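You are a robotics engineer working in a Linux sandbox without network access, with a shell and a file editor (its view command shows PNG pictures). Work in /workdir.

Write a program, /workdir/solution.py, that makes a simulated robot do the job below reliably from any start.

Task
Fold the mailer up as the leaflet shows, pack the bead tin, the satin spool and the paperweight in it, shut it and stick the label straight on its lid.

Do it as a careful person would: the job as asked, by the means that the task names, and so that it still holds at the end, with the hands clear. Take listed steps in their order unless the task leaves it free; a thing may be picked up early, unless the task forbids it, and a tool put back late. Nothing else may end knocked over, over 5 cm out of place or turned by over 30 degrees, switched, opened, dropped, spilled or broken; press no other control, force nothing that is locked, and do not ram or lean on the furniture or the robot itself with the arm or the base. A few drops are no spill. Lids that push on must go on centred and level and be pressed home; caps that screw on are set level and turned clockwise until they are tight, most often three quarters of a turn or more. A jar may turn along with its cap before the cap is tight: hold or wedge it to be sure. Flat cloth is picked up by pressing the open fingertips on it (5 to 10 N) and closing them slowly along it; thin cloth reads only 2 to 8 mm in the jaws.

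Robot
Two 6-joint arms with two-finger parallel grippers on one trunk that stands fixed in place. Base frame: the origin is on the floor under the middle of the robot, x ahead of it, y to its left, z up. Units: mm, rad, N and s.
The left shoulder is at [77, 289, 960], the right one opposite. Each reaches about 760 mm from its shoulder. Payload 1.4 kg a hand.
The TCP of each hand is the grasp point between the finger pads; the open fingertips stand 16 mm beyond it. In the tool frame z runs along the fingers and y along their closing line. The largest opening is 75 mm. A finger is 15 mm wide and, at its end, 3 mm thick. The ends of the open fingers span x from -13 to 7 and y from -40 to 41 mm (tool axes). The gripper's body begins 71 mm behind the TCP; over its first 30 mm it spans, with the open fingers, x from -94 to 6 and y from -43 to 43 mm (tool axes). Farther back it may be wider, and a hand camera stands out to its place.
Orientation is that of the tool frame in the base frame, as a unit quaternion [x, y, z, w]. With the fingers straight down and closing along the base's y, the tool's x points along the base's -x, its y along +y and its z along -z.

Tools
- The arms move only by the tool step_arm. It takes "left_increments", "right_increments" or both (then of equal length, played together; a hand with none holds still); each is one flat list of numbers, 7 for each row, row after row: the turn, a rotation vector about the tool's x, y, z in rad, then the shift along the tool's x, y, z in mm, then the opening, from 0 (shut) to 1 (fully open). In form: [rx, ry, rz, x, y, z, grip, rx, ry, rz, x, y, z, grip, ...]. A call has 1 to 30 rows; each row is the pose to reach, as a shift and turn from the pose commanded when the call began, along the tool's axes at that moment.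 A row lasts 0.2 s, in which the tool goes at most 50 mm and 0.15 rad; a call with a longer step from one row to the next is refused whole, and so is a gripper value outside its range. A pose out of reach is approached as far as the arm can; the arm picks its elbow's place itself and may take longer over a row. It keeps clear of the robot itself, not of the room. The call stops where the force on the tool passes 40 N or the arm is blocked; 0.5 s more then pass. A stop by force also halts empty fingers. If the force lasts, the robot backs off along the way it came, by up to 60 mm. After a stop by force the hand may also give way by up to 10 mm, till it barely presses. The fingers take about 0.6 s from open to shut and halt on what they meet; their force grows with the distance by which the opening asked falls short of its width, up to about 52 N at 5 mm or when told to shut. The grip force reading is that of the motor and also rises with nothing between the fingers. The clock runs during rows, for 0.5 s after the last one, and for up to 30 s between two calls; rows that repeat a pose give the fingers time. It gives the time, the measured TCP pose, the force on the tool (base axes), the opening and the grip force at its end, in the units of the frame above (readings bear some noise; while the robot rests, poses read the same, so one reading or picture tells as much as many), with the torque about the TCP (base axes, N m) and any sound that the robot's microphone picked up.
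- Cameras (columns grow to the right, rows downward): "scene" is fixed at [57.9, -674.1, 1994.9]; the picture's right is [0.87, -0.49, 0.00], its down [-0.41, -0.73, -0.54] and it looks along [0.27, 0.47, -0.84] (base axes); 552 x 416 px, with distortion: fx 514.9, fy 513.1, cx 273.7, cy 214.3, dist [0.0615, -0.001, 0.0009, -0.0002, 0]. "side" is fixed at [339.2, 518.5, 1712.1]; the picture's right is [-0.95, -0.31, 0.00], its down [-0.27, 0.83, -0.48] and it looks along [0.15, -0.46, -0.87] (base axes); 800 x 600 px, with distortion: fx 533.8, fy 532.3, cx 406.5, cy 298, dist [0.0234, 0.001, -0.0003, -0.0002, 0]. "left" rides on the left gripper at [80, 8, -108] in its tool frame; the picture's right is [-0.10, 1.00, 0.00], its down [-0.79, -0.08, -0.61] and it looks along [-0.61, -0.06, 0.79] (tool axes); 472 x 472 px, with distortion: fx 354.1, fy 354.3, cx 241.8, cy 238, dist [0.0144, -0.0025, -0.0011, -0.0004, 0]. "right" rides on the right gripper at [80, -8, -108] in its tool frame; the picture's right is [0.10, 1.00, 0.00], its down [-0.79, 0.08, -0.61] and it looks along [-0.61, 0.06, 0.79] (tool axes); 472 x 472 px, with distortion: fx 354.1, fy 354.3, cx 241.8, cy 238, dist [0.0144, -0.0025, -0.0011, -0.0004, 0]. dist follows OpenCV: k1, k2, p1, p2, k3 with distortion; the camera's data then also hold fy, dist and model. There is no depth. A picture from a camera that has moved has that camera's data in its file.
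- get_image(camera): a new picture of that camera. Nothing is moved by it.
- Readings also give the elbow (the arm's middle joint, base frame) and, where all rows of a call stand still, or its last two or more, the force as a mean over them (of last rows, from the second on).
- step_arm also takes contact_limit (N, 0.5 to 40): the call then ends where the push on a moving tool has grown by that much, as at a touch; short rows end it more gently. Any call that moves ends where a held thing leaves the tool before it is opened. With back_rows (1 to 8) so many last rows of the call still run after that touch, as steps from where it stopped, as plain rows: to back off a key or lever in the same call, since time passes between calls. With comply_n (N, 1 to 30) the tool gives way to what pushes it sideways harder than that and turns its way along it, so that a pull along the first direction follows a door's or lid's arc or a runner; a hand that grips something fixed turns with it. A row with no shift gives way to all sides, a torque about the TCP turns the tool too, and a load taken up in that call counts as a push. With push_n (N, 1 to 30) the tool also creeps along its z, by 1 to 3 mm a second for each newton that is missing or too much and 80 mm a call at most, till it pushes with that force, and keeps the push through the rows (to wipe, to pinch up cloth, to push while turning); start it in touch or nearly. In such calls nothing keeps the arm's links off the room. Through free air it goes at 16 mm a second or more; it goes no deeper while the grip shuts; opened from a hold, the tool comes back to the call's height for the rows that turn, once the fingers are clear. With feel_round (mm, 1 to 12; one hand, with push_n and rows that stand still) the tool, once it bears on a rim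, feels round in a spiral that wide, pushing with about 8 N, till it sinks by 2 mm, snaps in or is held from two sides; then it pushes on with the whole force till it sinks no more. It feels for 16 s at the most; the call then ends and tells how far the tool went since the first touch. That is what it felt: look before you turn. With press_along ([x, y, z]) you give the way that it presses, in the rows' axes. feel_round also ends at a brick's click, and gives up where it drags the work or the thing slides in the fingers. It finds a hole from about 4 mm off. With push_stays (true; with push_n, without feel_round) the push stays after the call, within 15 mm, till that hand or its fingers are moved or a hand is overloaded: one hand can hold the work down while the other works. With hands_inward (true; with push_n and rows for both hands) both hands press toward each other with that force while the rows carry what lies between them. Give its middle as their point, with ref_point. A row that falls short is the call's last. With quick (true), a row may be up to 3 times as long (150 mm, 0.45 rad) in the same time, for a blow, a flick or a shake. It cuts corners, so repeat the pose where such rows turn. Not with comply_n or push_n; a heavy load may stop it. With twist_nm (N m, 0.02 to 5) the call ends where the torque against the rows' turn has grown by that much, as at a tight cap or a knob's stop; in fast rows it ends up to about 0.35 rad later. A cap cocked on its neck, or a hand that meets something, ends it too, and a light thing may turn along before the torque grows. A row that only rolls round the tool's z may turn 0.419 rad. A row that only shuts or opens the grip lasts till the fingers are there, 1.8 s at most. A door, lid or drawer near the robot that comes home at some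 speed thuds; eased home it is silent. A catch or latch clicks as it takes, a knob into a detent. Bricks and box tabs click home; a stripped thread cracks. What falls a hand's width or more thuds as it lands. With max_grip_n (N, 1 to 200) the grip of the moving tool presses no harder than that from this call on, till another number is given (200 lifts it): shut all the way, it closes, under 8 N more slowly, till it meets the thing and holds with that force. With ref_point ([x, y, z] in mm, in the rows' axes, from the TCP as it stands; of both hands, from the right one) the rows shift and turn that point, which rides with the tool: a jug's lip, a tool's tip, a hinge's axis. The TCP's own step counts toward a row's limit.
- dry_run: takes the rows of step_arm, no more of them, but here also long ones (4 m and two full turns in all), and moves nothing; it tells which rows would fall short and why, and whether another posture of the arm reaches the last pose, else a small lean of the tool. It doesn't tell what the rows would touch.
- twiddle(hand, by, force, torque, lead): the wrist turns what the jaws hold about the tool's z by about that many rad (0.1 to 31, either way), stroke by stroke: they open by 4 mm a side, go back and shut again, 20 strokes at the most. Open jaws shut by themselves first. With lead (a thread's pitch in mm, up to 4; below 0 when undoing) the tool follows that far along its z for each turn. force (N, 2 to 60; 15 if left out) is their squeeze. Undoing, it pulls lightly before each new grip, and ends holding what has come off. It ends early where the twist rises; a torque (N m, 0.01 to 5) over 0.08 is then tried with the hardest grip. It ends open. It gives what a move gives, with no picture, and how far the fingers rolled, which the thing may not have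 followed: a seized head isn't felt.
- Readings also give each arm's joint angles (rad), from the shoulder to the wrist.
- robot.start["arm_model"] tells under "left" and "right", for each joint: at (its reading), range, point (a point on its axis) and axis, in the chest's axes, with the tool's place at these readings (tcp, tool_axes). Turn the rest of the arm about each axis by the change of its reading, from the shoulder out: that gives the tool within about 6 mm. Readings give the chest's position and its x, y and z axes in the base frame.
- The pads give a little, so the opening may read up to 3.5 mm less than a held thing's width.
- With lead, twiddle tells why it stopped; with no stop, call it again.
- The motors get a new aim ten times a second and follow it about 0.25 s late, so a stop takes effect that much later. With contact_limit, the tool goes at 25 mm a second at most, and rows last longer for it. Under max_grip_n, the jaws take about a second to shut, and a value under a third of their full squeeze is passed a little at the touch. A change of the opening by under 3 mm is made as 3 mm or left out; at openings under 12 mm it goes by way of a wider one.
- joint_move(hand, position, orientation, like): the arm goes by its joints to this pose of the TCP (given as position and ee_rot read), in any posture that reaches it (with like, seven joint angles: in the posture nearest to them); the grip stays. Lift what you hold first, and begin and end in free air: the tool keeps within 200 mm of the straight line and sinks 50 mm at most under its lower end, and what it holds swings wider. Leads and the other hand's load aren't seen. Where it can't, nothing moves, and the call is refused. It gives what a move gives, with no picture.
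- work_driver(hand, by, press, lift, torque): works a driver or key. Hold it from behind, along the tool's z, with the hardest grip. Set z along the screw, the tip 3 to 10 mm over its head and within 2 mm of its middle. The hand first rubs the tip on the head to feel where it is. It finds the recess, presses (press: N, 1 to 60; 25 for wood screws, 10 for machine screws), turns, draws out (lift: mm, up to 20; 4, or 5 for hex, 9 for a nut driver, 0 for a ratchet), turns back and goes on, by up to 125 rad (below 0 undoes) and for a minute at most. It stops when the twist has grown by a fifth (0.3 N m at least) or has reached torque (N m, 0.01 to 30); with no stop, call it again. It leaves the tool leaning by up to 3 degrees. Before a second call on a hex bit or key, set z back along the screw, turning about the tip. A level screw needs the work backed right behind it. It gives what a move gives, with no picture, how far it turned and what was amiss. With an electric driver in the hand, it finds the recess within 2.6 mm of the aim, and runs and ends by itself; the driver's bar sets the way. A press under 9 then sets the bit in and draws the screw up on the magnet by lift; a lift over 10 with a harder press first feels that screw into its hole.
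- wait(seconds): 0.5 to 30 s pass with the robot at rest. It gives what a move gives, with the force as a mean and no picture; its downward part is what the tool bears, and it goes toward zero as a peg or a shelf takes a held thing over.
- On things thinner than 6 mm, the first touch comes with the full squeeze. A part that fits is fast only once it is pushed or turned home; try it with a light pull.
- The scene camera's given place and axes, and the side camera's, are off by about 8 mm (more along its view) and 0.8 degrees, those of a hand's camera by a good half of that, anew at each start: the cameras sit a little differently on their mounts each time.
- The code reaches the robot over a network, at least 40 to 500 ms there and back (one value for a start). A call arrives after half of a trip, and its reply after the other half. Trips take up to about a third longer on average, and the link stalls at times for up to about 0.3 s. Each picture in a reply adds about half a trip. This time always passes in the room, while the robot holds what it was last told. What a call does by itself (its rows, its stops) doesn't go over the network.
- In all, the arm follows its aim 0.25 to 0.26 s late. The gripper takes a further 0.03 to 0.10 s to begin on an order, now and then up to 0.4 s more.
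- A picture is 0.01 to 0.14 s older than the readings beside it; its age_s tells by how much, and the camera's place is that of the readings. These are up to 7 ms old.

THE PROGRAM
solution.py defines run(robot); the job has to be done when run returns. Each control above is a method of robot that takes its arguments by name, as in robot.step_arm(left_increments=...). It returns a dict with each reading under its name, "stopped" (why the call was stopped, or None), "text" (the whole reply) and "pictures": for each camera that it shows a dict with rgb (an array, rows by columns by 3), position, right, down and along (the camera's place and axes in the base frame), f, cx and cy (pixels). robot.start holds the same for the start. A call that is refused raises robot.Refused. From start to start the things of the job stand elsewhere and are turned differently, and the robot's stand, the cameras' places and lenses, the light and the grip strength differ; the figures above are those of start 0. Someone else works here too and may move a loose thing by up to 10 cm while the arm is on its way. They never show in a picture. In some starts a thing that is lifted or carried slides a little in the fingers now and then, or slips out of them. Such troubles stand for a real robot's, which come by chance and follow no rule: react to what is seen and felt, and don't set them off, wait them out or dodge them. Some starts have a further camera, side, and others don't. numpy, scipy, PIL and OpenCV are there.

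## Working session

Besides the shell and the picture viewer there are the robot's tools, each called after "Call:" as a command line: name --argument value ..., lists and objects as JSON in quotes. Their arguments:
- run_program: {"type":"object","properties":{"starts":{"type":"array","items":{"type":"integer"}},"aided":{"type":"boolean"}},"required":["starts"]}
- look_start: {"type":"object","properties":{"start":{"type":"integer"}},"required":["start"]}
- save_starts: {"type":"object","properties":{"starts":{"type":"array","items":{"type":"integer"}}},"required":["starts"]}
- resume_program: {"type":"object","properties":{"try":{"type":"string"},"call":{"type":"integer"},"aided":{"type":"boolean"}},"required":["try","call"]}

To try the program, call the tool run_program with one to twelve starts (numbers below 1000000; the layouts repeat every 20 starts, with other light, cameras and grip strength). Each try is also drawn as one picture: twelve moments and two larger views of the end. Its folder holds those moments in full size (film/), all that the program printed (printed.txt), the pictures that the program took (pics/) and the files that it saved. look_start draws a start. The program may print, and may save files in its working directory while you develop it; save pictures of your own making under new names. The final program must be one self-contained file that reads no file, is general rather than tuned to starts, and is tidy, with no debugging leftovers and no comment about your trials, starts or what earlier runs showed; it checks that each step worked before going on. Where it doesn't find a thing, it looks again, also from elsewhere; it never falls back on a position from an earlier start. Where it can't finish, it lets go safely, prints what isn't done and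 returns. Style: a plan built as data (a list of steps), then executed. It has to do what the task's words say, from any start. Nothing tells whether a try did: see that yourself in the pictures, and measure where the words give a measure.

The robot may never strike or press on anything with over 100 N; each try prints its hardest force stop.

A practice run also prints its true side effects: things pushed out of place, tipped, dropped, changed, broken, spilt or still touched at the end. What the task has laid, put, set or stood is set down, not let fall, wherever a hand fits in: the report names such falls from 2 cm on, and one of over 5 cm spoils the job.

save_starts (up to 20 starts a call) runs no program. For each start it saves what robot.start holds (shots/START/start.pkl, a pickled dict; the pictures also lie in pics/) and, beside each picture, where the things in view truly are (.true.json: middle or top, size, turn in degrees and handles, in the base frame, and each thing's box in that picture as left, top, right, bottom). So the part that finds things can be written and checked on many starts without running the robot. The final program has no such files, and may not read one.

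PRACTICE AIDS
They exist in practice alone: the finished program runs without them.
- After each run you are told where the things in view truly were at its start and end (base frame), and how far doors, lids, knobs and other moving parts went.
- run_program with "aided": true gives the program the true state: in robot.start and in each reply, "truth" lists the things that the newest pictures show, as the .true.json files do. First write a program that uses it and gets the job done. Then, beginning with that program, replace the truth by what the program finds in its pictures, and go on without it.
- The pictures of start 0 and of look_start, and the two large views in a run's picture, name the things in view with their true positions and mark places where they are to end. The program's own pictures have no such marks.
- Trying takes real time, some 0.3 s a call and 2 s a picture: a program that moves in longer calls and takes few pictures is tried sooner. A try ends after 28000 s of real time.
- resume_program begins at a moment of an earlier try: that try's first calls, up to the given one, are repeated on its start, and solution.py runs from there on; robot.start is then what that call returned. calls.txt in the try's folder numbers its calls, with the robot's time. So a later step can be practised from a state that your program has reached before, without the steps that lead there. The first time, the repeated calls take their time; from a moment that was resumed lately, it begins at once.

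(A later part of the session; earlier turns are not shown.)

```bash
cd /workdir && wc -l src/*.py && cat src/60_fold.py
```

```text
   107 src/10_geom.py
    91 src/15_cam.py
   288 src/20_arm.py
    99 src/30_blank.py
   136 src/32_model.py
    87 src/34_find.py
   134 src/36_see.py
    21 src/40_job.py
   186 src/45_look.py
   176 src/50_moves.py
   110 src/55_shift.py
   411 src/60_fold.py
    66 src/70_pack.py
    76 src/75_lid.py
    70 src/78_label.py
   122 src/80_plan.py
    12 src/90_run.py
  2192 total

    # ------------------------------------------------------------ ways to fold

    def follow(self, arm, keys, step=4.0):
        """Play a stroke; the other hand, if it pins the mailer, braces against it."""
        rows = {arm: arm.line(*[stop for key in keys for stop in (key.opening, key.press, key.pose)], step=step)}
        if self.down:
            holder = self.other(arm)
            rows[holder], pose = [], holder.goal
            for q, _, wrench in rows[arm]:
                brace = self.bracing(pose, self.down, Key(Pose(arm.true_chain(q)[0]), 0, Press(wrench[:3])))
                rows[holder].append((holder.aim, holder.grip, brace.wrench(pose)))
        try:
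            self.play(rows)
        except Slipped:
            self.follow(arm, keys[-1:] * 3)

    def pin(self, arm, key, down):
        """Hold the mailer down with the fingertips."""
        self.travel(arm, key.backed(45).pose, key.opening)
        self.move(arm, key.backed(8).pose, step=10)
        if key.pinch:
            self.move(arm, key.pose, key.pose, 0.0, *[key.pose] * 4, step=4)
            if arm.opening < 1:
                raise Failed("the fingers have missed the card")
        self.move(arm, key.pose, Press(-down * Z), key.pose, key.pose, step=3)
        self.holder, self.down = arm.name, down

    def unpin(self, arm, key):
        if key.pinch:
            self.move(arm, Press(), arm.goal, arm.goal, key.opening, *[arm.goal] * 3)
        self.move(arm, Press(), arm.goal, arm.goal.shifted(6 * Z), arm.goal.shifted(-45 * arm.goal.R[:, 2]), step=8)
        self.holder, self.down = None, 0

    def catch_key(self, name, along, length, R, angle, out=0.0, up=0.0, squeeze=0.0, down=0.0, lift=0.0):
        """The outer fingertip of the open hand against a panel's far edge. R is given in the crease's frame."""
        crease, opening = self.crease(name, along), 24.0
        corner = vec(-6 * np.sign(R[2, 0]) * min(1, 7 * abs(R[2, 0])), opening / 2 * np.sign(R[0, 1]), 0)
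        radial = vec(cosd(angle), 0, sind(angle))
        edge = length * radial + vec(out, 0, up - CARD / 2 + 2.7 * abs(R[2, 1]))
        force = lift * np.cross(radial, Y) - squeeze * radial - down * Z
        return Key(crease * Pose(edge - R @ corner, R), opening, Press(crease.R @ force, corner), {name: angle})

    def touch_keys(self, name, spot, Rs, opening, finger, angles, moment=0.0, about=None):
        """For each of these turns of the hand, the Key with a fingertip (0: both) at a spot of a panel, where it touches
        the face or its rim, and presses so as to turn the crease named by about. A moment below 0 is one on the inner face."""
        poses = panel_poses(self.box, {**self.angles, **angles})
        panel, crease = poses[name], poses[PANELS[about or name][0]] * CREASES[about or name]
        way = np.copysign(1, moment)
        panel = panel * Pose((0, 0, CARD * (way < 0)), np.diag([1, 1, way]))
        points, directions = np.hstack([finger_edges(opening, side) for side in ((finger,) if finger else (-1, 1))])
        face = COVER if name == "lid" and self.angles["tuck"] < 20 else PANELS[name][3]
        tip, outline, each = vec(0, opening / 2 * finger, 0), Slab(Pose(), face, -99, 99), np.arange(len(Rs))
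        local = vec(*spot, 0) + (points - tip) @ Rs.swapaxes(1, 2) @ panel.R
        beyond = local[..., :2] @ outline.normals.T - outline.offsets
        heights = np.where(beyond.max(axis=2) <= 0, local[..., 2], -1000)
        first, near = heights.argmax(axis=1), heights > heights.max(axis=1, keepdims=True) - 0.3
        places, at = panel((*spot, 0)) - np.outer(heights[each, first], panel.R[:, 2]) - Rs @ tip, near @ points / near.sum(axis=1)[:, None]
        places[:, 2] = np.maximum(places[:, 2], TABLE - (Rs[:, 2] @ points.T).min(axis=1))
        rims = np.cross(Z, outline.normals[beyond[each, first].argmax(axis=1)] @ np.eye(2, 3)) @ panel.R.T
        across = unit(np.cross(rims, (Rs @ directions[first, :, None])[..., 0]))
        normals = np.where(points[first, 2:] < 0, across * np.sign(across @ panel.R[:, 2:]), panel.R[:, 2])
        levers = way * np.cross(places + (Rs @ at[..., None])[..., 0] - crease.p, crease.R[:, 1])
        slants = np.degrees(np.arccos(np.clip((normals * unit(levers)).sum(axis=1), -1, 1)))
        ways = unit(normals + 0.22 * unit(levers))
        forces = ways * abs(moment) / np.maximum((ways * levers).sum(axis=1), 0.4 * np.linalg.norm(levers, axis=1))[:, None]
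        return [Key(Pose(p, R), opening, Press(f, a), angles, slant) for p, R, f, a, slant in zip(places, Rs, forces, at, slants)]

    def best_turns(self, arm, stages, touching, finger, other_rows, depth):
        """From Keys for each stage of a stroke, choose one a stage: with room, square to the panel, and turning little."""
        totals, paths, last = None, None, None
        for keys in stages:
            keys = [key for key in keys if key.slant < 58 and key.press.at[2] > -depth and key.pose((0, 0, -85))[2] > TABLE + 25]
            rows, joints = self.key_rows(arm, keys) if keys else ([], np.zeros(0))
            fit = np.nonzero(joints > 0.08)[0]
            if not len(fit):
                return np.inf, None
            keys, rows = [keys[i] for i in fit], [rows[i] for i in fit]
            room = np.min([120 * joints[fit], *self.room(arm, rows, keys[0].angles, touching, other_rows, finger).values()], axis=0)
            costs = np.maximum(0, 22 - room) ** 2 / 12 + [max(0, key.slant - 15) ** 2 / 90 + (key.press.at[2] / 12) ** 2 for key in keys]
            q = np.array([row[0] for row in rows])
            if paths is None:
                totals, paths = costs, [[key] for key in keys]
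            else:
                change = (((q[:, None] - last)[..., 3:] / 0.3) ** 2).sum(axis=2)
                both = totals + change + 0.1 * change ** 2
                totals, paths = costs + both.min(axis=1), [paths[i] + [key] for i, key in zip(both.argmin(axis=1), keys)]
            last = q
        return totals.min() / len(stages), paths[totals.argmin()]

    def push_keys(self, arm, name, spot, about, peak, grip, bends, touching, other_rows):
        """A stroke that folds a crease up to the peak and lets it spring back: (cost, keys). Panels between bend under load."""
        start = self.angles[about]
        moment = strength(about) * (1 if peak > start else -0.4)

        def keys_at(Rs, a, load):
            angles = {about: a, **bends(a, load)}
            return self.touch_keys(name, spot, Rs, *grip, angles, float(load) * moment, about)

        radius = CREASES[about].inv()((*spot, 0))[0]
        angles = self.to_and_fro(start, peak, max(7, np.degrees(8 / radius)))
        marks = np.linspace(min(angles)[0], max(angles)[0], 3 + int(abs(peak - start) / (20 if "back ear" in name else 28)))
        loads = np.interp(marks, *np.transpose(sorted(angles[:np.argmax([load for _, load in angles]) + 1])))
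        cost, path = self.best_turns(arm, [keys_at(self.box.R @ HANDS, *state) for state in zip(marks, loads)], touching, grip[1], other_rows, 15 if "ear" in name else 32)
        if path is None:
            return cost, None
        joints = arm.posture([key.pose for key in path])[0].T
        keys = [keys_at(arm.true_chain(vec(*[np.interp(a, marks, q) for q in joints]))[1][None], a, load)[0] for a, load in angles]
        keys[[a for a, _ in angles].index(peak)].peak = True
        keys = [keys[0].backed(18 if "ear" in name else 30), *keys, keys[-1].backed(30)]
        return cost + max(0, 8 - self.rate(arm, keys, touching)[0]) ** 2 / 12, keys

    def push(self, places, about, peak, pin_spots, grips=((0, 0),), bends=lambda a, load: {}, also=(), dwell=0, down=14.0):
        """Fold a crease by pushing at one of these (arm, panel, spot), while the other hand pins the mailer."""
        tried = [(*self.push_keys(arm, name, spot, about, peak, grip, bends, [name, *also], []), arm, name, spot, grip)
                 for arm, name, spot in places for grip in grips]
        best = (np.inf,)
        for cost, keys, arm, name, spot, grip in sorted(tried, key=lambda t: t[0])[:6]:
            if cost + 2 < best[0]:
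                holder = self.other(arm)
                score, pin = self.best_pin(holder, pin_spots, down, keys)
                if pin and score < 8:
                    cost, keys = self.push_keys(arm, name, spot, about, peak, grip, bends, [name, *also], self.key_rows(holder, [pin])[0])
                    score, pin = self.best_pin(holder, pin_spots, down, keys) if keys else (-np.inf, None)
                best = min(best, (cost + max(0, 16 - score) ** 2 / 20, arm, keys, pin, name, grip, score), key=lambda b: b[0])
        LOG('  push', about, round(peak), [round(t[0], 1) for t in tried], best[0], best[4:], best[0] < 99 and (best[1].name, self.rate(best[1], best[2], [best[4], *also]), 'slant', [round(k.slant) for k in best[2][2::3]]))
        return best[0], lambda: self.perform(*best[1:4], down, dwell)

    def stroke(self, options, touching, spots, down=14.0, at_peak=None):
        """Of these (arm, keys), play the one that leaves most room, while the other hand pins the mailer at one of the spots."""
        rated = sorted(((*self.rate(arm, keys, touching), i) for i, (arm, keys) in enumerate(options)), key=lambda r: -min(r[0], 16) + 0.01 * r[2])
        best = (-np.inf,)
        for room, what, i in rated[:5]:
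            if min(room, 16) > best[0] + 2 and room > -20:
                arm, keys = options[i]
                score, pin = self.best_pin(self.other(arm), spots, down, keys)
                best = max(best, (min(room, score, 16), i, pin, room, what), key=lambda b: b[0])
        LOG('  stroke', touching, best[:2], best[3:], [(round(r[0]), r[1], r[2]) for r in rated[:6]])
        return 16 - best[0], lambda: self.perform(*options[best[1]], best[2], down, at_peak=at_peak)

    def enter(self, arm, keys):
        """Begin a stroke. If it begins by catching an edge, do that till the edge stays on the fingertip. Tells which Key is next."""
        held, brisk = [i + 1 for i, key in enumerate(keys) if key.holds], [key for key in keys if key.brisk]
        for _ in range(5):
            self.travel(arm, keys[0].pose, keys[0].opening)
            if not held:
                return 1
            self.follow(arm, keys[1:held[0]]); show(self,'caught',arm)
            if np.linalg.norm(arm.pose.p - arm.goal.p) < 14 or np.linalg.norm(arm.felt) > 2.6:
                if brisk:
                    self.follow(arm, brisk, step=9); show(self,'brisk',arm)
                return held[0] + len(brisk)
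            self.move(arm, arm.goal.shifted(20 * Z), Press(), arm.goal.shifted(25 * Z), step=8)
        raise Failed("the card's edge keeps slipping off the finger")

    def track(self, arm, keys):
        """Play a stroke a little at a time, waiting for the card, and aim off by what the fingertips miss. Tells how far off."""
        off, part = np.zeros(3), []
        for i, key in enumerate(keys):
            part.append(key)
            if len(part) < 2 and not (key.firm or key.peak):
                continue
            for _ in range(4):
                self.follow(arm, [step.aimed(off) for step in part]); (i // 2 % PARTS == 0 or key.peak or _) and show(self,str([round(v) for k,v in (key.angles or {}).items()][:2]),arm)
                miss, way = key.pose.p - arm.pose.p, unit(key.press.force)
                there = np.linalg.norm(miss) < 3.5 if key.firm else miss @ way < (2.5 if key.peak else 6)
                blocked = (arm.felt - key.press.force) @ way > 9
                if blocked and not (there or key.firm) and i > 0.7 * len(keys):
                    return off
                if not (blocked or there and key.peak):
                    off = off + 0.7 * miss
                    across = off - off @ way * way
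                    off = np.clip(off @ way, -15, 40) * way + across / max(1, np.linalg.norm(across) / 14)
                if there or blocked:
                    break
                part = [key, key]
            if (np.linalg.norm(miss) if key.firm else miss @ way) > 12 and not key.peak:
                raise Failed("the card does not give way")
            part = []
        return off

    def perform(self, arm, keys, pin, down, dwell=0, at_peak=None):
        """Pin the mailer, play a stroke with a pause at its peak, and take both hands away."""
        holder, top = self.other(arm), [key.peak for key in keys].index(True) + 1
        self.stirred |= set(keys[top - 1].angles)
        self.pin(holder, pin, down); show(self,'pin',holder)
        off = self.track(arm, keys[self.enter(arm, keys):top])
        if dwell:
            self.read(self.robot.wait(seconds=dwell))
        rest = [key.aimed(off * 0.5 ** (i + 1)) for i, key in enumerate(keys[top:])]
        if at_peak:
            at_peak(arm)
        self.follow(arm, rest, step=7); show(self,'off')
        self.angles.update({name: a if at_peak else max(self.angles[name], rest_after(a) + min(8, dwell / 2)) for name, a in keys[top - 1].angles.items()})
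        self.leave(arm)
        self.unpin(holder, pin)
        self.leave(holder)

    def to_and_fro(self, start, peak, short=8.0):
        """Angles up from a little short of where a crease rests and back to short of where it will, with the share of its full load."""
        if peak < start:
            out = [(a, np.clip((a - start) / (peak - start), 0, 1)) for a in np.linspace(start + short, peak, 6)]
            return out + out[-2:0:-1]
        rest = max(start, rest_after(peak))
        up = np.linspace(start - short if start else 0, peak, 2 + int((peak - start) / 11))
        back = np.linspace(peak, rest - short, 3 + int((peak - rest) / 14))[1:]
        return [(a, np.clip((a - start) / max(10, peak_for(start) - start), 0, 1)) for a in up] + [(a, max(0, (a - rest) / (peak - rest))) for a in back]

    def lift_keys(self, name, along, length, R, squeezes):
        """Catch a flat panel's far edge with a fingertip, lift it till it takes a set, and let it down again. The fingertip
        bears on the edge with these forces, one for each 7 degrees."""
        key, lift, peak = partial(self.catch_key, name, along, length, R), strength(name) / length, 7 * (len(squeezes) - 1)
        keys = [key(0, 5, 30), key(0, 5, 5), key(0, 5), key(0, 5, 0, 0, 4), key(0, 0, 0, 11, 4), key(0, 0, 0, 11, 4)]
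        for a, squeeze in zip(range(0, peak + 1, 7), squeezes):
            keys.append(key(a, 0, 0, squeeze, 0, lift * min(1, a / 14)))
            keys[-1].holds, keys[-1].brisk, keys[-1].peak = a == 21, 21 < a < peak - 7, a == peak
        rest = rest_after(peak)
        return keys + [key(a, 0, 0, 2) for a in np.linspace(peak, rest, 4)[1:]] + [key(rest), key(rest, 7)]

    def around(self, keys, away):
        """A stroke with its way in from above and its way out."""
        return [keys[0].shifted(away + 30 * Z), keys[0].shifted(away), *keys, keys[-1].shifted(away), keys[-1].shifted(away + 30 * Z)]

    def astride(self, name, spot, R, angles, opening=0.0, force=(0, 0, 0)):
        """The Key with the pads either side of a panel's spot. R is given in the flat blank's frame."""
        panel = panel_poses(self.box, {**self.angles, **angles})[name]
        return Key(panel * Pose(vec(*spot, CARD / 2) - R @ PAD, R), opening, Press(panel.R @ force, PAD), angles)

    def ear_keys(self, ear, tilt):
        """Catch a flat ear's edge so that it takes a set, get the outer finger under it, and lift it to a tilt."""
        (x, y), crease, start, keys = np.sign(PANELS[ear][1]), self.crease(ear), self.angles[ear], []
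        if start < 10:
            start, keys = 8, self.lift_keys(ear, 11 * x * y, 50.4, turn(Y, 10) @ hand(-90 * y), (9, 8, 7.2, 6.5, 5.7))
            keys[10].peak = False
        for t in np.linspace(0, 1, 6):
            a, R = start - 8 + t * (tilt + 8 - start), turn(Y, 10 + t * (80 - tilt)) @ hand(-90 * y)
            spot = CREASES[ear]((47 - 12 * t, (11 - 18 * t) * x * y, 0))[:2]
            keys += self.touch_keys(ear, spot, (crease.R @ R)[None], 24, np.sign(R[0, 1]), {ear: a}, min(1, 2 * t) * strength(ear))
            if len(keys) == 1:
                keys = self.around(keys, 4 * crease.R[:, 0])[:3]
        return keys

    def scoop_keys(self, ear, tilt, roll, peak):
        """Slide the outer finger in under a lifted back ear, and lift the back wall with it."""
        y, axis, low = np.sign(PANELS[ear][1][1]), self.crease("back wall"), self.angles["back wall"]
        keys = self.ear_keys(ear, tilt) if low < 8 else []
        R = self.crease(ear).R @ turn(Y, 90 - tilt) @ hand(-90 * y)
        place, corner = self.box((98, y * (EAR_Y + 4), 2.7 * cosd(tilt))), vec(0, -12 * np.sign(R[2, 1]), 0)
        keys += [Key(Pose(place - R @ corner, R), 24, Press(-push * y * self.box.R[:, 1], corner), {ear: tilt}) for push in (2, 4)]
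        for a, load in self.to_and_fro(0, peak)[1:]:
            raised, rolled = hinge(axis.p, -axis.R[:, 1], a), turn(-axis.R[:, 1], roll * a) @ R
            force = load * strength("back wall") / 40 * raised.R @ self.box.R @ vec(0, -0.8 * y, 1)
            keys.append(Key(Pose(raised(place) - rolled @ corner, rolled), 24, Press(force, corner), {"back wall": a, ear: tilt}))
            keys[-1].peak = a == peak
        return keys + [keys[-1].backed(50)]

    def handle_keys(self, ear, tilt, spins, peak):
        """Pinch a lifted front ear, raise the front wall by it, and leave the ear flat again."""
        y, low, keys, gone = np.sign(PANELS[ear][1][1]), self.angles["front wall"], self.ear_keys(ear, tilt), 0

        def pinch(a, e, spin, load=0.0, opening=0.0):
            R = CREASES[ear].R @ turn(Y, 90) @ hand(-90 * y) @ turn(Y, -spin)
            force = turn(X, -y * e) @ Z * load * strength("front wall") / 41
            return self.astride(ear, (-95, y * 112), R, {"front wall": a, ear: e}, opening, force)

        near = pinch(low, tilt, spins[0], opening=14)
        keys += [near.shifted(near.pose.R[:, 1] * 5 * np.sign(near.pose.R[2, 1]))] + [pinch(low, tilt, spins[0])] * 4
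        for a, load in self.to_and_fro(low, peak, -4)[1:]:
            gone = max(gone, (a - low) / (peak - low))
            keys.append(pinch(a, tilt - (tilt + 12) * gone ** 1.5, np.interp(gone, (0, 1), spins), load))
            keys[-1].peak = a == peak
        free = pinch(a, 0, spins[1], opening=20)
        return keys + [pinch(a, 0, spins[1]), free, free, free.backed(45)]

    def start_wall(self, end):
        """Raise a flat wall part way by one of its ears."""
        ears, x = [f"{arm.name} {end} ear" for arm in self.arms], 1 if end == "back" else -1
        if end == "back":
            strokes = [partial(self.scoop_keys, tilt=tilt, roll=roll, peak=76) for tilt in (38, 32, 45) for roll in (0.6, 0.52, 0.45)]
        else:
            strokes = [partial(self.handle_keys, tilt=tilt, spins=spins, peak=100) for tilt in (48, 58) for spins in product((20, 0), (45, 60, 75, 30))]
        return self.stroke([(arm, stroke(ear)) for stroke in strokes for arm, ear in zip(self.arms, ears)], ears + [end + " wall"],
                           [(x * u, v) for u in (35, 22, 10, -10) for v in (-70, -45, -20, 0, 20, 45, 70)], 16)

    def flap_spots(self):
        return [(x, s * y) for x in (-15, 15) for y in (40, 130, 160, 185) for s in (-1, 1)]

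    def wall_stroke(self, end):
        """How far to fold a wall and how long to hold it there. Folded ears would meet the floor beyond the upright."""
        return ({"front": 97, "back": 93}[end], 0) if max(self.angles[f"{side} {end} ear"] for side in SIDES) > 45 else ({"front": 152, "back": 170}[end], 13)

    def raise_front(self):
        (peak, dwell), places = self.wall_stroke("front"), [(arm, "front wall", (-101, y)) for arm in self.arms for y in (-28, 28)]
        return self.push(places, "front wall", peak, self.flap_spots(), ((24, 1), (24, -1)), dwell=dwell, down=20)

    def lift_back(self):
        """Push at the tuck flap, as long as the lid hangs over the back wall."""
        places = [(arm, "lid", (x, arm.side * 55)) for arm in self.arms for x in (238, 250)]
        return self.push(places, "back wall", 122, self.flap_spots(), bends=lambda a, load: {"lid": self.angles["lid"] + 8 * load}, also=["tuck"])

    def raise_back(self):
        """Push at the lid's root. The lid comes to lie on the front wall, which bends it back."""
        def bends(a, load):
            root, front = HALF_X + WALL * cosd(a), self.angles["front wall"]
            over = np.degrees(np.arctan2(WALL * (sind(front) - sind(a)) + 3, -HALF_X - WALL * cosd(front) - root)) % 360
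            return {"lid": min(self.angles["lid"], over - a) if a > 120 else self.angles["lid"]}

        peak, dwell = self.wall_stroke("back")
        places = [(arm, "lid", (x, arm.side * y)) for arm in self.arms for x, y in ((130, 62), (142, 62), (130, 40))]
        return self.push(places, "back wall", peak, self.flap_spots(), bends=bends, also=["left lid wing", "right lid wing"], dwell=dwell, down=18)

    def fold_ear(self, ear, peak=150):
        """Push an ear at its foot, so as not to tip its wall. Its top, with more room, will do once the other ear props the wall."""
        (x, y), dwell = np.sign(PANELS[ear][1]), 0 if peak < 150 else 4 if self.angles[ear] < 60 else 25
        propped = max(self.angles[side + " back ear"] for side in SIDES) > 70
        spots = [(93, 127), (90, 126)] if peak < 150 and propped else [(67, 127)]
        return self.push([(arm, ear, (x * u, y * v)) for arm in self.arms for u, v in spots], ear, peak, self.flap_spots(), dwell=dwell, down=12)

    def flap_angles(self, side, outer, rolled):
        return {side + " outer wall": outer, side + " wall top": rolled / 2, side + " inner wall": rolled / 2}

    def start_side(self, side):
        """Catch a side flap's far edge between its tabs and lift it. With a light squeeze it is the outer of the two close
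        creases that gives; were it the inner one, the tabs would not reach their slots."""
        s, inner = 1 if side == "left" else -1, side + " inner wall"
        lean = (17, 11, 21)[self.tries[f"crease the {side} side"] % 3]
        strokes = [self.lift_keys(inner, along, 61.4, turn(Y, lean) @ hand(-90 * s), (9, 8, 6.4, 5, 4, *[3.5] * 7)) for along in ALONG[side]]
        return self.stroke([(getattr(self, side), keys + [keys[-1].backed(45)]) for keys in strokes], [inner], self.flap_spots(), 16)

    def roll_keys(self, side, x, pitch):
        """Push a side flap up and over with the inner finger, and bring it down towards the outer one. A flap that has been
        rolled before and has sprung up again is stood upright by the outer finger."""
        def turned(lean, a):
            return crease.R @ turn(Y, lean) @ hand(-90 * s) @ turn(Y, np.interp(a, (5, 70), (0, -pitch)))

        s, inner, outer = SIDES[side], side + " inner wall", side + " outer wall"
        low, bent, crease = self.angles[outer], self.rolled(side), self.crease(outer)
        again, finger, keys = bent > 75, -np.sign((crease.R.T @ turned(0, 0))[0, 1]), []
        if again:
            for a in np.linspace(low - 7, 91, 3 + int((91 - low) / 9)):
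                R, load = turned(np.interp(a, (45, 91), (40, 24)), 91), max(a - low, 1) / (91 - low)
                keys += self.touch_keys(outer, (x, s * 136), R[None], 72, -finger, self.flap_angles(side, a, bent), load * strength(outer))
            states, reaches = [(91, b, b > bent) for b in np.arange(172, bent - 14, -8)[::-1]], ((195, 236, 263), (196, 208, 194))
        else:
            states = [(low, bent - 10, 0), (low, bent, 0), (low, bent + 10, 0.5)] + [(a, bent + 22, 1) for a in np.linspace(low + 2, 91, 3 + int((91 - low) / 9))]
            states, reaches = states + [(91, b, 1) for b in np.arange(172, bent + 26, -8)[::-1]], ((40, 70, 140, 185, 215, 270), (207, 198, 198, 207, 207, 192))
        for a, b, load in states:
            lean = np.interp(a + b, (45, 120, 195, 245), (34, 20, 18, 0))
            R, spot = turned(lean, a), (np.interp(a, (5, 70), (x / 2, x)), s * np.interp(a + b, *reaches))
            key, = self.touch_keys(inner, spot, R[None], 0, finger, self.flap_angles(side, a, b), load * strength(outer), outer if a < 91 else inner)
            tip, reach = key.pose.p, (0.5 - crease.inv()(key.pose.p)[0]) / cosd(lean)
            key.opening = np.interp(a + b, (70, 140), (14, 60)) if a < 91 else min(72, reach + np.interp(b, (80, 100), (15, 0)))
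            key.press.at[1] += key.opening / 2 * finger
            key.pose.p = tip - R @ vec(0, key.opening / 2 * finger, 0)
            if a == 91:
                key.press.force = key.press.force * Z - 2.3 * crease.R[:, 0]
            keys.append(key)
        keys[-1].peak = True
        free = Key(keys[-1].pose.shifted(3 * crease.R[:, 0]), 26, angles=keys[-1].angles)
        return [keys[0].backed(35), keys[0].backed(15)] + keys + [free, free.shifted(45 * Z - 25 * free.pose.R[:, 2])]

    def nibble(self, arm):
        """Pinch a rolled side till its tabs are over their slots, ease off, and rock it till they click in."""
        clicks = self.clicks
        for _ in range(3):
            self.press_on(arm, 0.0, Press(), *[arm.goal] * 6, max_grip_n=200); show(self, 'pinch', arm)
            self.press_on(arm, 0.0, *[arm.goal] * 4, max_grip_n=4); LOG('  eased', arm.squeeze)
            if arm.squeeze < 13 and arm.opening < 11:
                break
            self.press_on(arm, 14.0, *[arm.goal] * 5, max_grip_n=200)
        for force, grip in ((0, 4), (4, 4), (4, 4), (7, 4), (7, 4), (11, 8), (14, 11)):
            if self.clicks < clicks + 2 and 6 < arm.opening < 11 and arm.pose.p[2] > TABLE + 12:
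                at = Pose(arm.pose.p, arm.goal.R)
                self.press_on(arm, Press(-force * Z), *[at * hinge(PAD, Y, a) for a in (6, -6, 6, -6, 0)], swing=3, max_grip_n=grip); show(self, 'rock', arm)
        self.press_on(arm, Press(), *[Pose(arm.pose.p, arm.goal.R)] * 2)
        self.press_on(arm, max(14, arm.opening + 4), *[arm.goal] * 5, max_grip_n=200)
        if self.clicks > clicks:
            self.done.add(arm.name + " tabs")

    def side_stroke(self, side, strokes):
        self.done -= {side + " tabs", side + " seated"}
        return self.stroke([(getattr(self, side), strokes(side, x, pitch)) for x in (-18, -26, -10) for pitch in (20, 26, 32)],
                           [f"{side} {name}" for name in ("inner wall", "wall top", "outer wall", "front ear", "back ear")], "front wall", 8, self.nibble)

    def roll_side(self, side):
        return self.side_stroke(side, self.roll_keys)

    def pinch_keys(self, side, x, pitch):
        """Come down astride a side that is rolled, but whose tabs are not in."""
        R = self.box.R @ turn(Z, 90 * SIDES[side]) @ hand(-90 * SIDES[side]) @ turn(Y, -pitch)
        key = Key(Pose(self.box((x, SIDES[side] * 84, 30)), R), 30, angles=self.flap_angles(side, 90, 180))
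        keys = [key.backed(60), key.backed(40), key.backed(20), key, key.backed(0), key.backed(60)]
        key.peak = True
        return keys

    def pinch_side(self, side):
        return self.side_stroke(side, self.pinch_keys)

    def seat(self, side):
        """Press on a rolled side, so that its tabs go all the way into their slots."""
        def press():
            at = self.reach(arm, key); show(self, 'seat', arm)
            self.move(arm, *[stop for force in (6, 12, 18, 18) for stop in (Press(-force * Z), *[at.pose] * 5)]); show(self, 'seated', arm)
            self.unpin(arm, at); show(self, 'off')
            self.leave(arm)
            self.done.add(side + " seated")

        keys = [(arm, Key(self.box * Pose((x, SIDES[side] * 82, WALL + CARD + 1), hand(yaw) @ turn(X, lean)), 0), abs(lean) / 5 + abs(x) / 10)
                for arm in self.arms for x in (0, -15, -28) for yaw in (-90, -70, 70, 90) for lean in (-12, 0, 12)]
        cost, arm, key = self.best_key(keys, [f"{side} {name}" for name in ("wall top", "inner wall", "outer wall", "front ear", "back ear")])
        return cost, press
```

```bash
cd /workdir && cat dev/e3.py && cat src/80_plan.py src/90_run.py
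```

```text
ALONG = dict(right=(0, -12, 12), left=(24, -24))
def experiment(j):
    global JOB
    JOB = j; j.stage = 0; j.tries = Counter(j.tries)
    j.work([PLAN[0]])
    for side in ('right', 'left'):
        try: j.work([Step(f'crease the {side} side', lambda job, tries: job.rolled(side) >= 25 - 2 * tries, partial(Job.start_side, side=side), [HERE, *SQUARE[side]], 15, tries=3)])
        except (Unfinished, Failed) as e: LOG('STOP', e)
    print('END')

    # ------------------------------------------------------------ working through the plan

    def near(self, place):
        if place is self.box:
            return True
        off = self.box.p - place.p
        return abs(off[0]) < 15 and abs(off[1]) < 45 and abs(wrap(self.box.yaw - place.yaw)) < 8

    def attempt(self, step):
        """Slide the mailer to the first of the step's places that leaves the hands room, and do the step."""
        here, options, first = self.box, [], self.tries[step.name] // 2
        for i in range(len(step.places)):
            place = step.places[(first + i) % len(step.places)]
            place = here if place is HERE else self.free_place(*place)
            self.box = here if self.near(place) else place
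            if all(self.box is not option[3] for option in options):
                options.append((*step.way(self), place, self.box))
                LOG('  option', place and place.p[:2], place and round(place.yaw), round(options[-1][0], 1))
            self.box = here
            if options[-1][0] <= step.fair:
                break
        cost, action, place, _ = min(options, key=lambda option: option[0])
        if not self.near(place):
            for _ in range(3):
                if self.near(place) or not self.shift(place):
                    break
            cost, action = step.way(self)
        if cost > 60:
            raise Failed("the hands have no room for it")
        action()

    def work(self, steps):
        """Do each step till it is seen to be done, having made good what it needs."""
        for step in steps:
            while not step.done(self, self.tries[step.name]):
                if self.tries[step.name] >= step.tries:
                    raise Unfinished(f"could not {step.name}")
                self.work(step.needs)
                LOG('##', step.name, self.tries[step.name], 'call', self.robot.n)
                try:
                    self.attempt(step)
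                except (Failed, self.robot.Refused) as trouble:
                    print(f"{step.name}: {trouble}"); LOG('!! ', step.name, trouble)
                    self.let_go()
                self.tries[step.name] += 1
                if "set up" in self.done:
                    self.look()

    def rolled(self, side):
        return self.angles[side + " wall top"] + self.angles[side + " inner wall"]

    def locked(self, side):
        return self.angles[side + " outer wall"] >= 82 and self.rolled(side) >= 165


# ---------------------------------------------------------------- the plan

HERE = None
# done(job, tries) tells whether the step has worked; way(job) gives how tight it is and the action. places are those
# (x, y, yaw) that the mailer may be slid to for it, fair is the tightness at which a place is taken without more ado.
Step = namedtuple("Step", "name done way places fair needs tries", defaults=([HERE], 12, (), 5))

ASKEW = [(370, 40, -25), (345, 40, -25), (400, 40, 0), (370, 40, 25)]
EARS = {"right back": [HERE, (390, 160, -10), (400, 120, 0), (375, 100, -18)], "left back": [HERE, (385, 20, 8), (400, 40, 20), (385, 20, -5), (400, 100, 28)],
        "right front": [HERE, (400, 120, 15), (385, 120, 0)], "left front": [HERE, (400, 40, 0), (385, 40, -12)]}
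SQUARE = {"right": [(397, 200, -10), (408, 160, -10), (385, 200, 5), (410, 60, -15), (390, 0, 20), (372, -40, 20), (400, 120, 20)],
          "left": [(380, 60, -20), (385, 160, -10), (395, 0, -20), (380, -50, -24), (400, -100, 12), (405, -40, 18), (360, 100, -20)]}
NEAR = [(360, 40, 0), (380, 40, -12), (380, 40, 12)]
PACKING = [(360, 70, -28), (345, 40, -35), (375, 40, -15)]
LABELLING = [(385, 100, -25), (385, 100, -40), (385, 100, 0), (385, 100, 20)]


def bent(panel, angle):
    """Card springs back, so a little less is asked for after each try."""
    return lambda job, tries: job.angles[panel] >= angle - 2 * tries


def noted(what):
    return lambda job, tries: what in job.done


def ear_steps(*sides):
    """A back ear takes two strokes: the hand is beside its wing in the first, and in front of it in the second."""
    strokes = {"back": [("start", 28, 88), ("fold in", 80, 150)], "front": [("fold in", 80, 150)]}
    return [Step(f"{verb} the {ear} ear", bent(ear + " ear", rest), partial(Job.fold_ear, ear=ear + " ear", peak=peak), EARS[ear], 11)
            for end in strokes for side in sides for ear in [f"{side} {end}"] for verb, rest, peak in strokes[end]]


def side_steps(side):
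    places = SQUARE[side]
    start = Step(f"crease the {side} side", lambda job, tries: job.rolled(side) >= 25 - tries, partial(Job.start_side, side=side), [HERE, *places], 15)
    walls = [Step("square the back wall", bent("back wall", 86), Job.raise_back, [HERE, *places, *ASKEW], 20, tries=7),
             Step("square the front wall", bent("front wall", 86), Job.raise_front, [HERE, *places, *ASKEW], 14, tries=7)]
    wing = Step(f"straighten the {side} wing", lambda job, tries: job.angles[side + " lid wing"] <= 10 + 3 * tries,
                partial(Job.straighten_wing, side=side), [HERE, *NEAR], 20)
    roll = Step(f"roll the {side} side", lambda job, tries: job.locked(side), partial(Job.roll_side, side=side), places, 10,
                [start, *ear_steps(side), wing, *walls])
    click = Step(f"lock the {side} tabs", lambda job, tries: job.locked(side) and (side + " tabs" in job.done or tries >= 3),
                 partial(Job.pinch_side, side=side), [HERE, *places], 14, [roll])
    return [roll, click, Step(f"seat the {side} tabs", lambda job, tries: job.locked(side) and side + " seated" in job.done,
                              partial(Job.seat, side=side), [HERE, *places], 14, [roll, click])]


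WINGS = [Step(f"fold the {side} wing", bent(side + " lid wing", 88), partial(Job.fold_wing, side=side), NEAR, 20) for side in SIDES]
SWING = Step("swing the lid down", lambda job, tries: job.angles["lid"] >= 62, Job.shut, LABELLING, 14, WINGS)
PLAN = [Step("find the things", noted("set up"), Job.set_up, tries=3),
        Step("start the back wall", bent("back wall", 22), partial(Job.start_wall, end="back"), ASKEW),
        Step("start the front wall", bent("front wall", 30), partial(Job.start_wall, end="front"), ASKEW),
        Step("lift the front wall", bent("front wall", 70), Job.raise_front, ASKEW),
        Step("lift the back wall", bent("back wall", 52), Job.lift_back, ASKEW),
        Step("raise the back wall", bent("back wall", 86), Job.raise_back, ASKEW),
        Step("raise the front wall", bent("front wall", 86), Job.raise_front, ASKEW),
        *ear_steps("right", "left"), *side_steps("right"), *side_steps("left"),
        *[Step(f"pack the {name}", noted(name), partial(Job.pack, name=name, y=y, layer=layer), PACKING, 20)
          for name, y, layer in (("paperweight", 33, 0), ("satin spool", -33, 0), ("bead tin", 33, 1))],
        Step("fold the tuck flap", bent("tuck", 74), Job.fold_tuck, NEAR, 30),
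        *WINGS,
        SWING,
        Step("press the lid home", lambda job, tries: job.angles["lid"] >= 82 and "lid" in job.done, Job.press_lid, [HERE, *LABELLING], 14, [SWING]),
        Step("lay the label on the lid", lambda job, tries: job.labelled(), Job.lay_label, LABELLING, 24),
        Step("press the label on", noted("label pressed"), Job.press_label)]


def run(robot):
    job = Job(robot)
    for i, step in enumerate(PLAN):
        try:
            job.work([step])
        except (Unfinished, Failed, robot.Refused) as trouble:
            job.let_go()
            print(f"Stopped: {trouble}. Not done: {'; '.join(step.name for step in PLAN[i:])}.")
            return
    print("The mailer is folded, packed, shut and labelled.")
```

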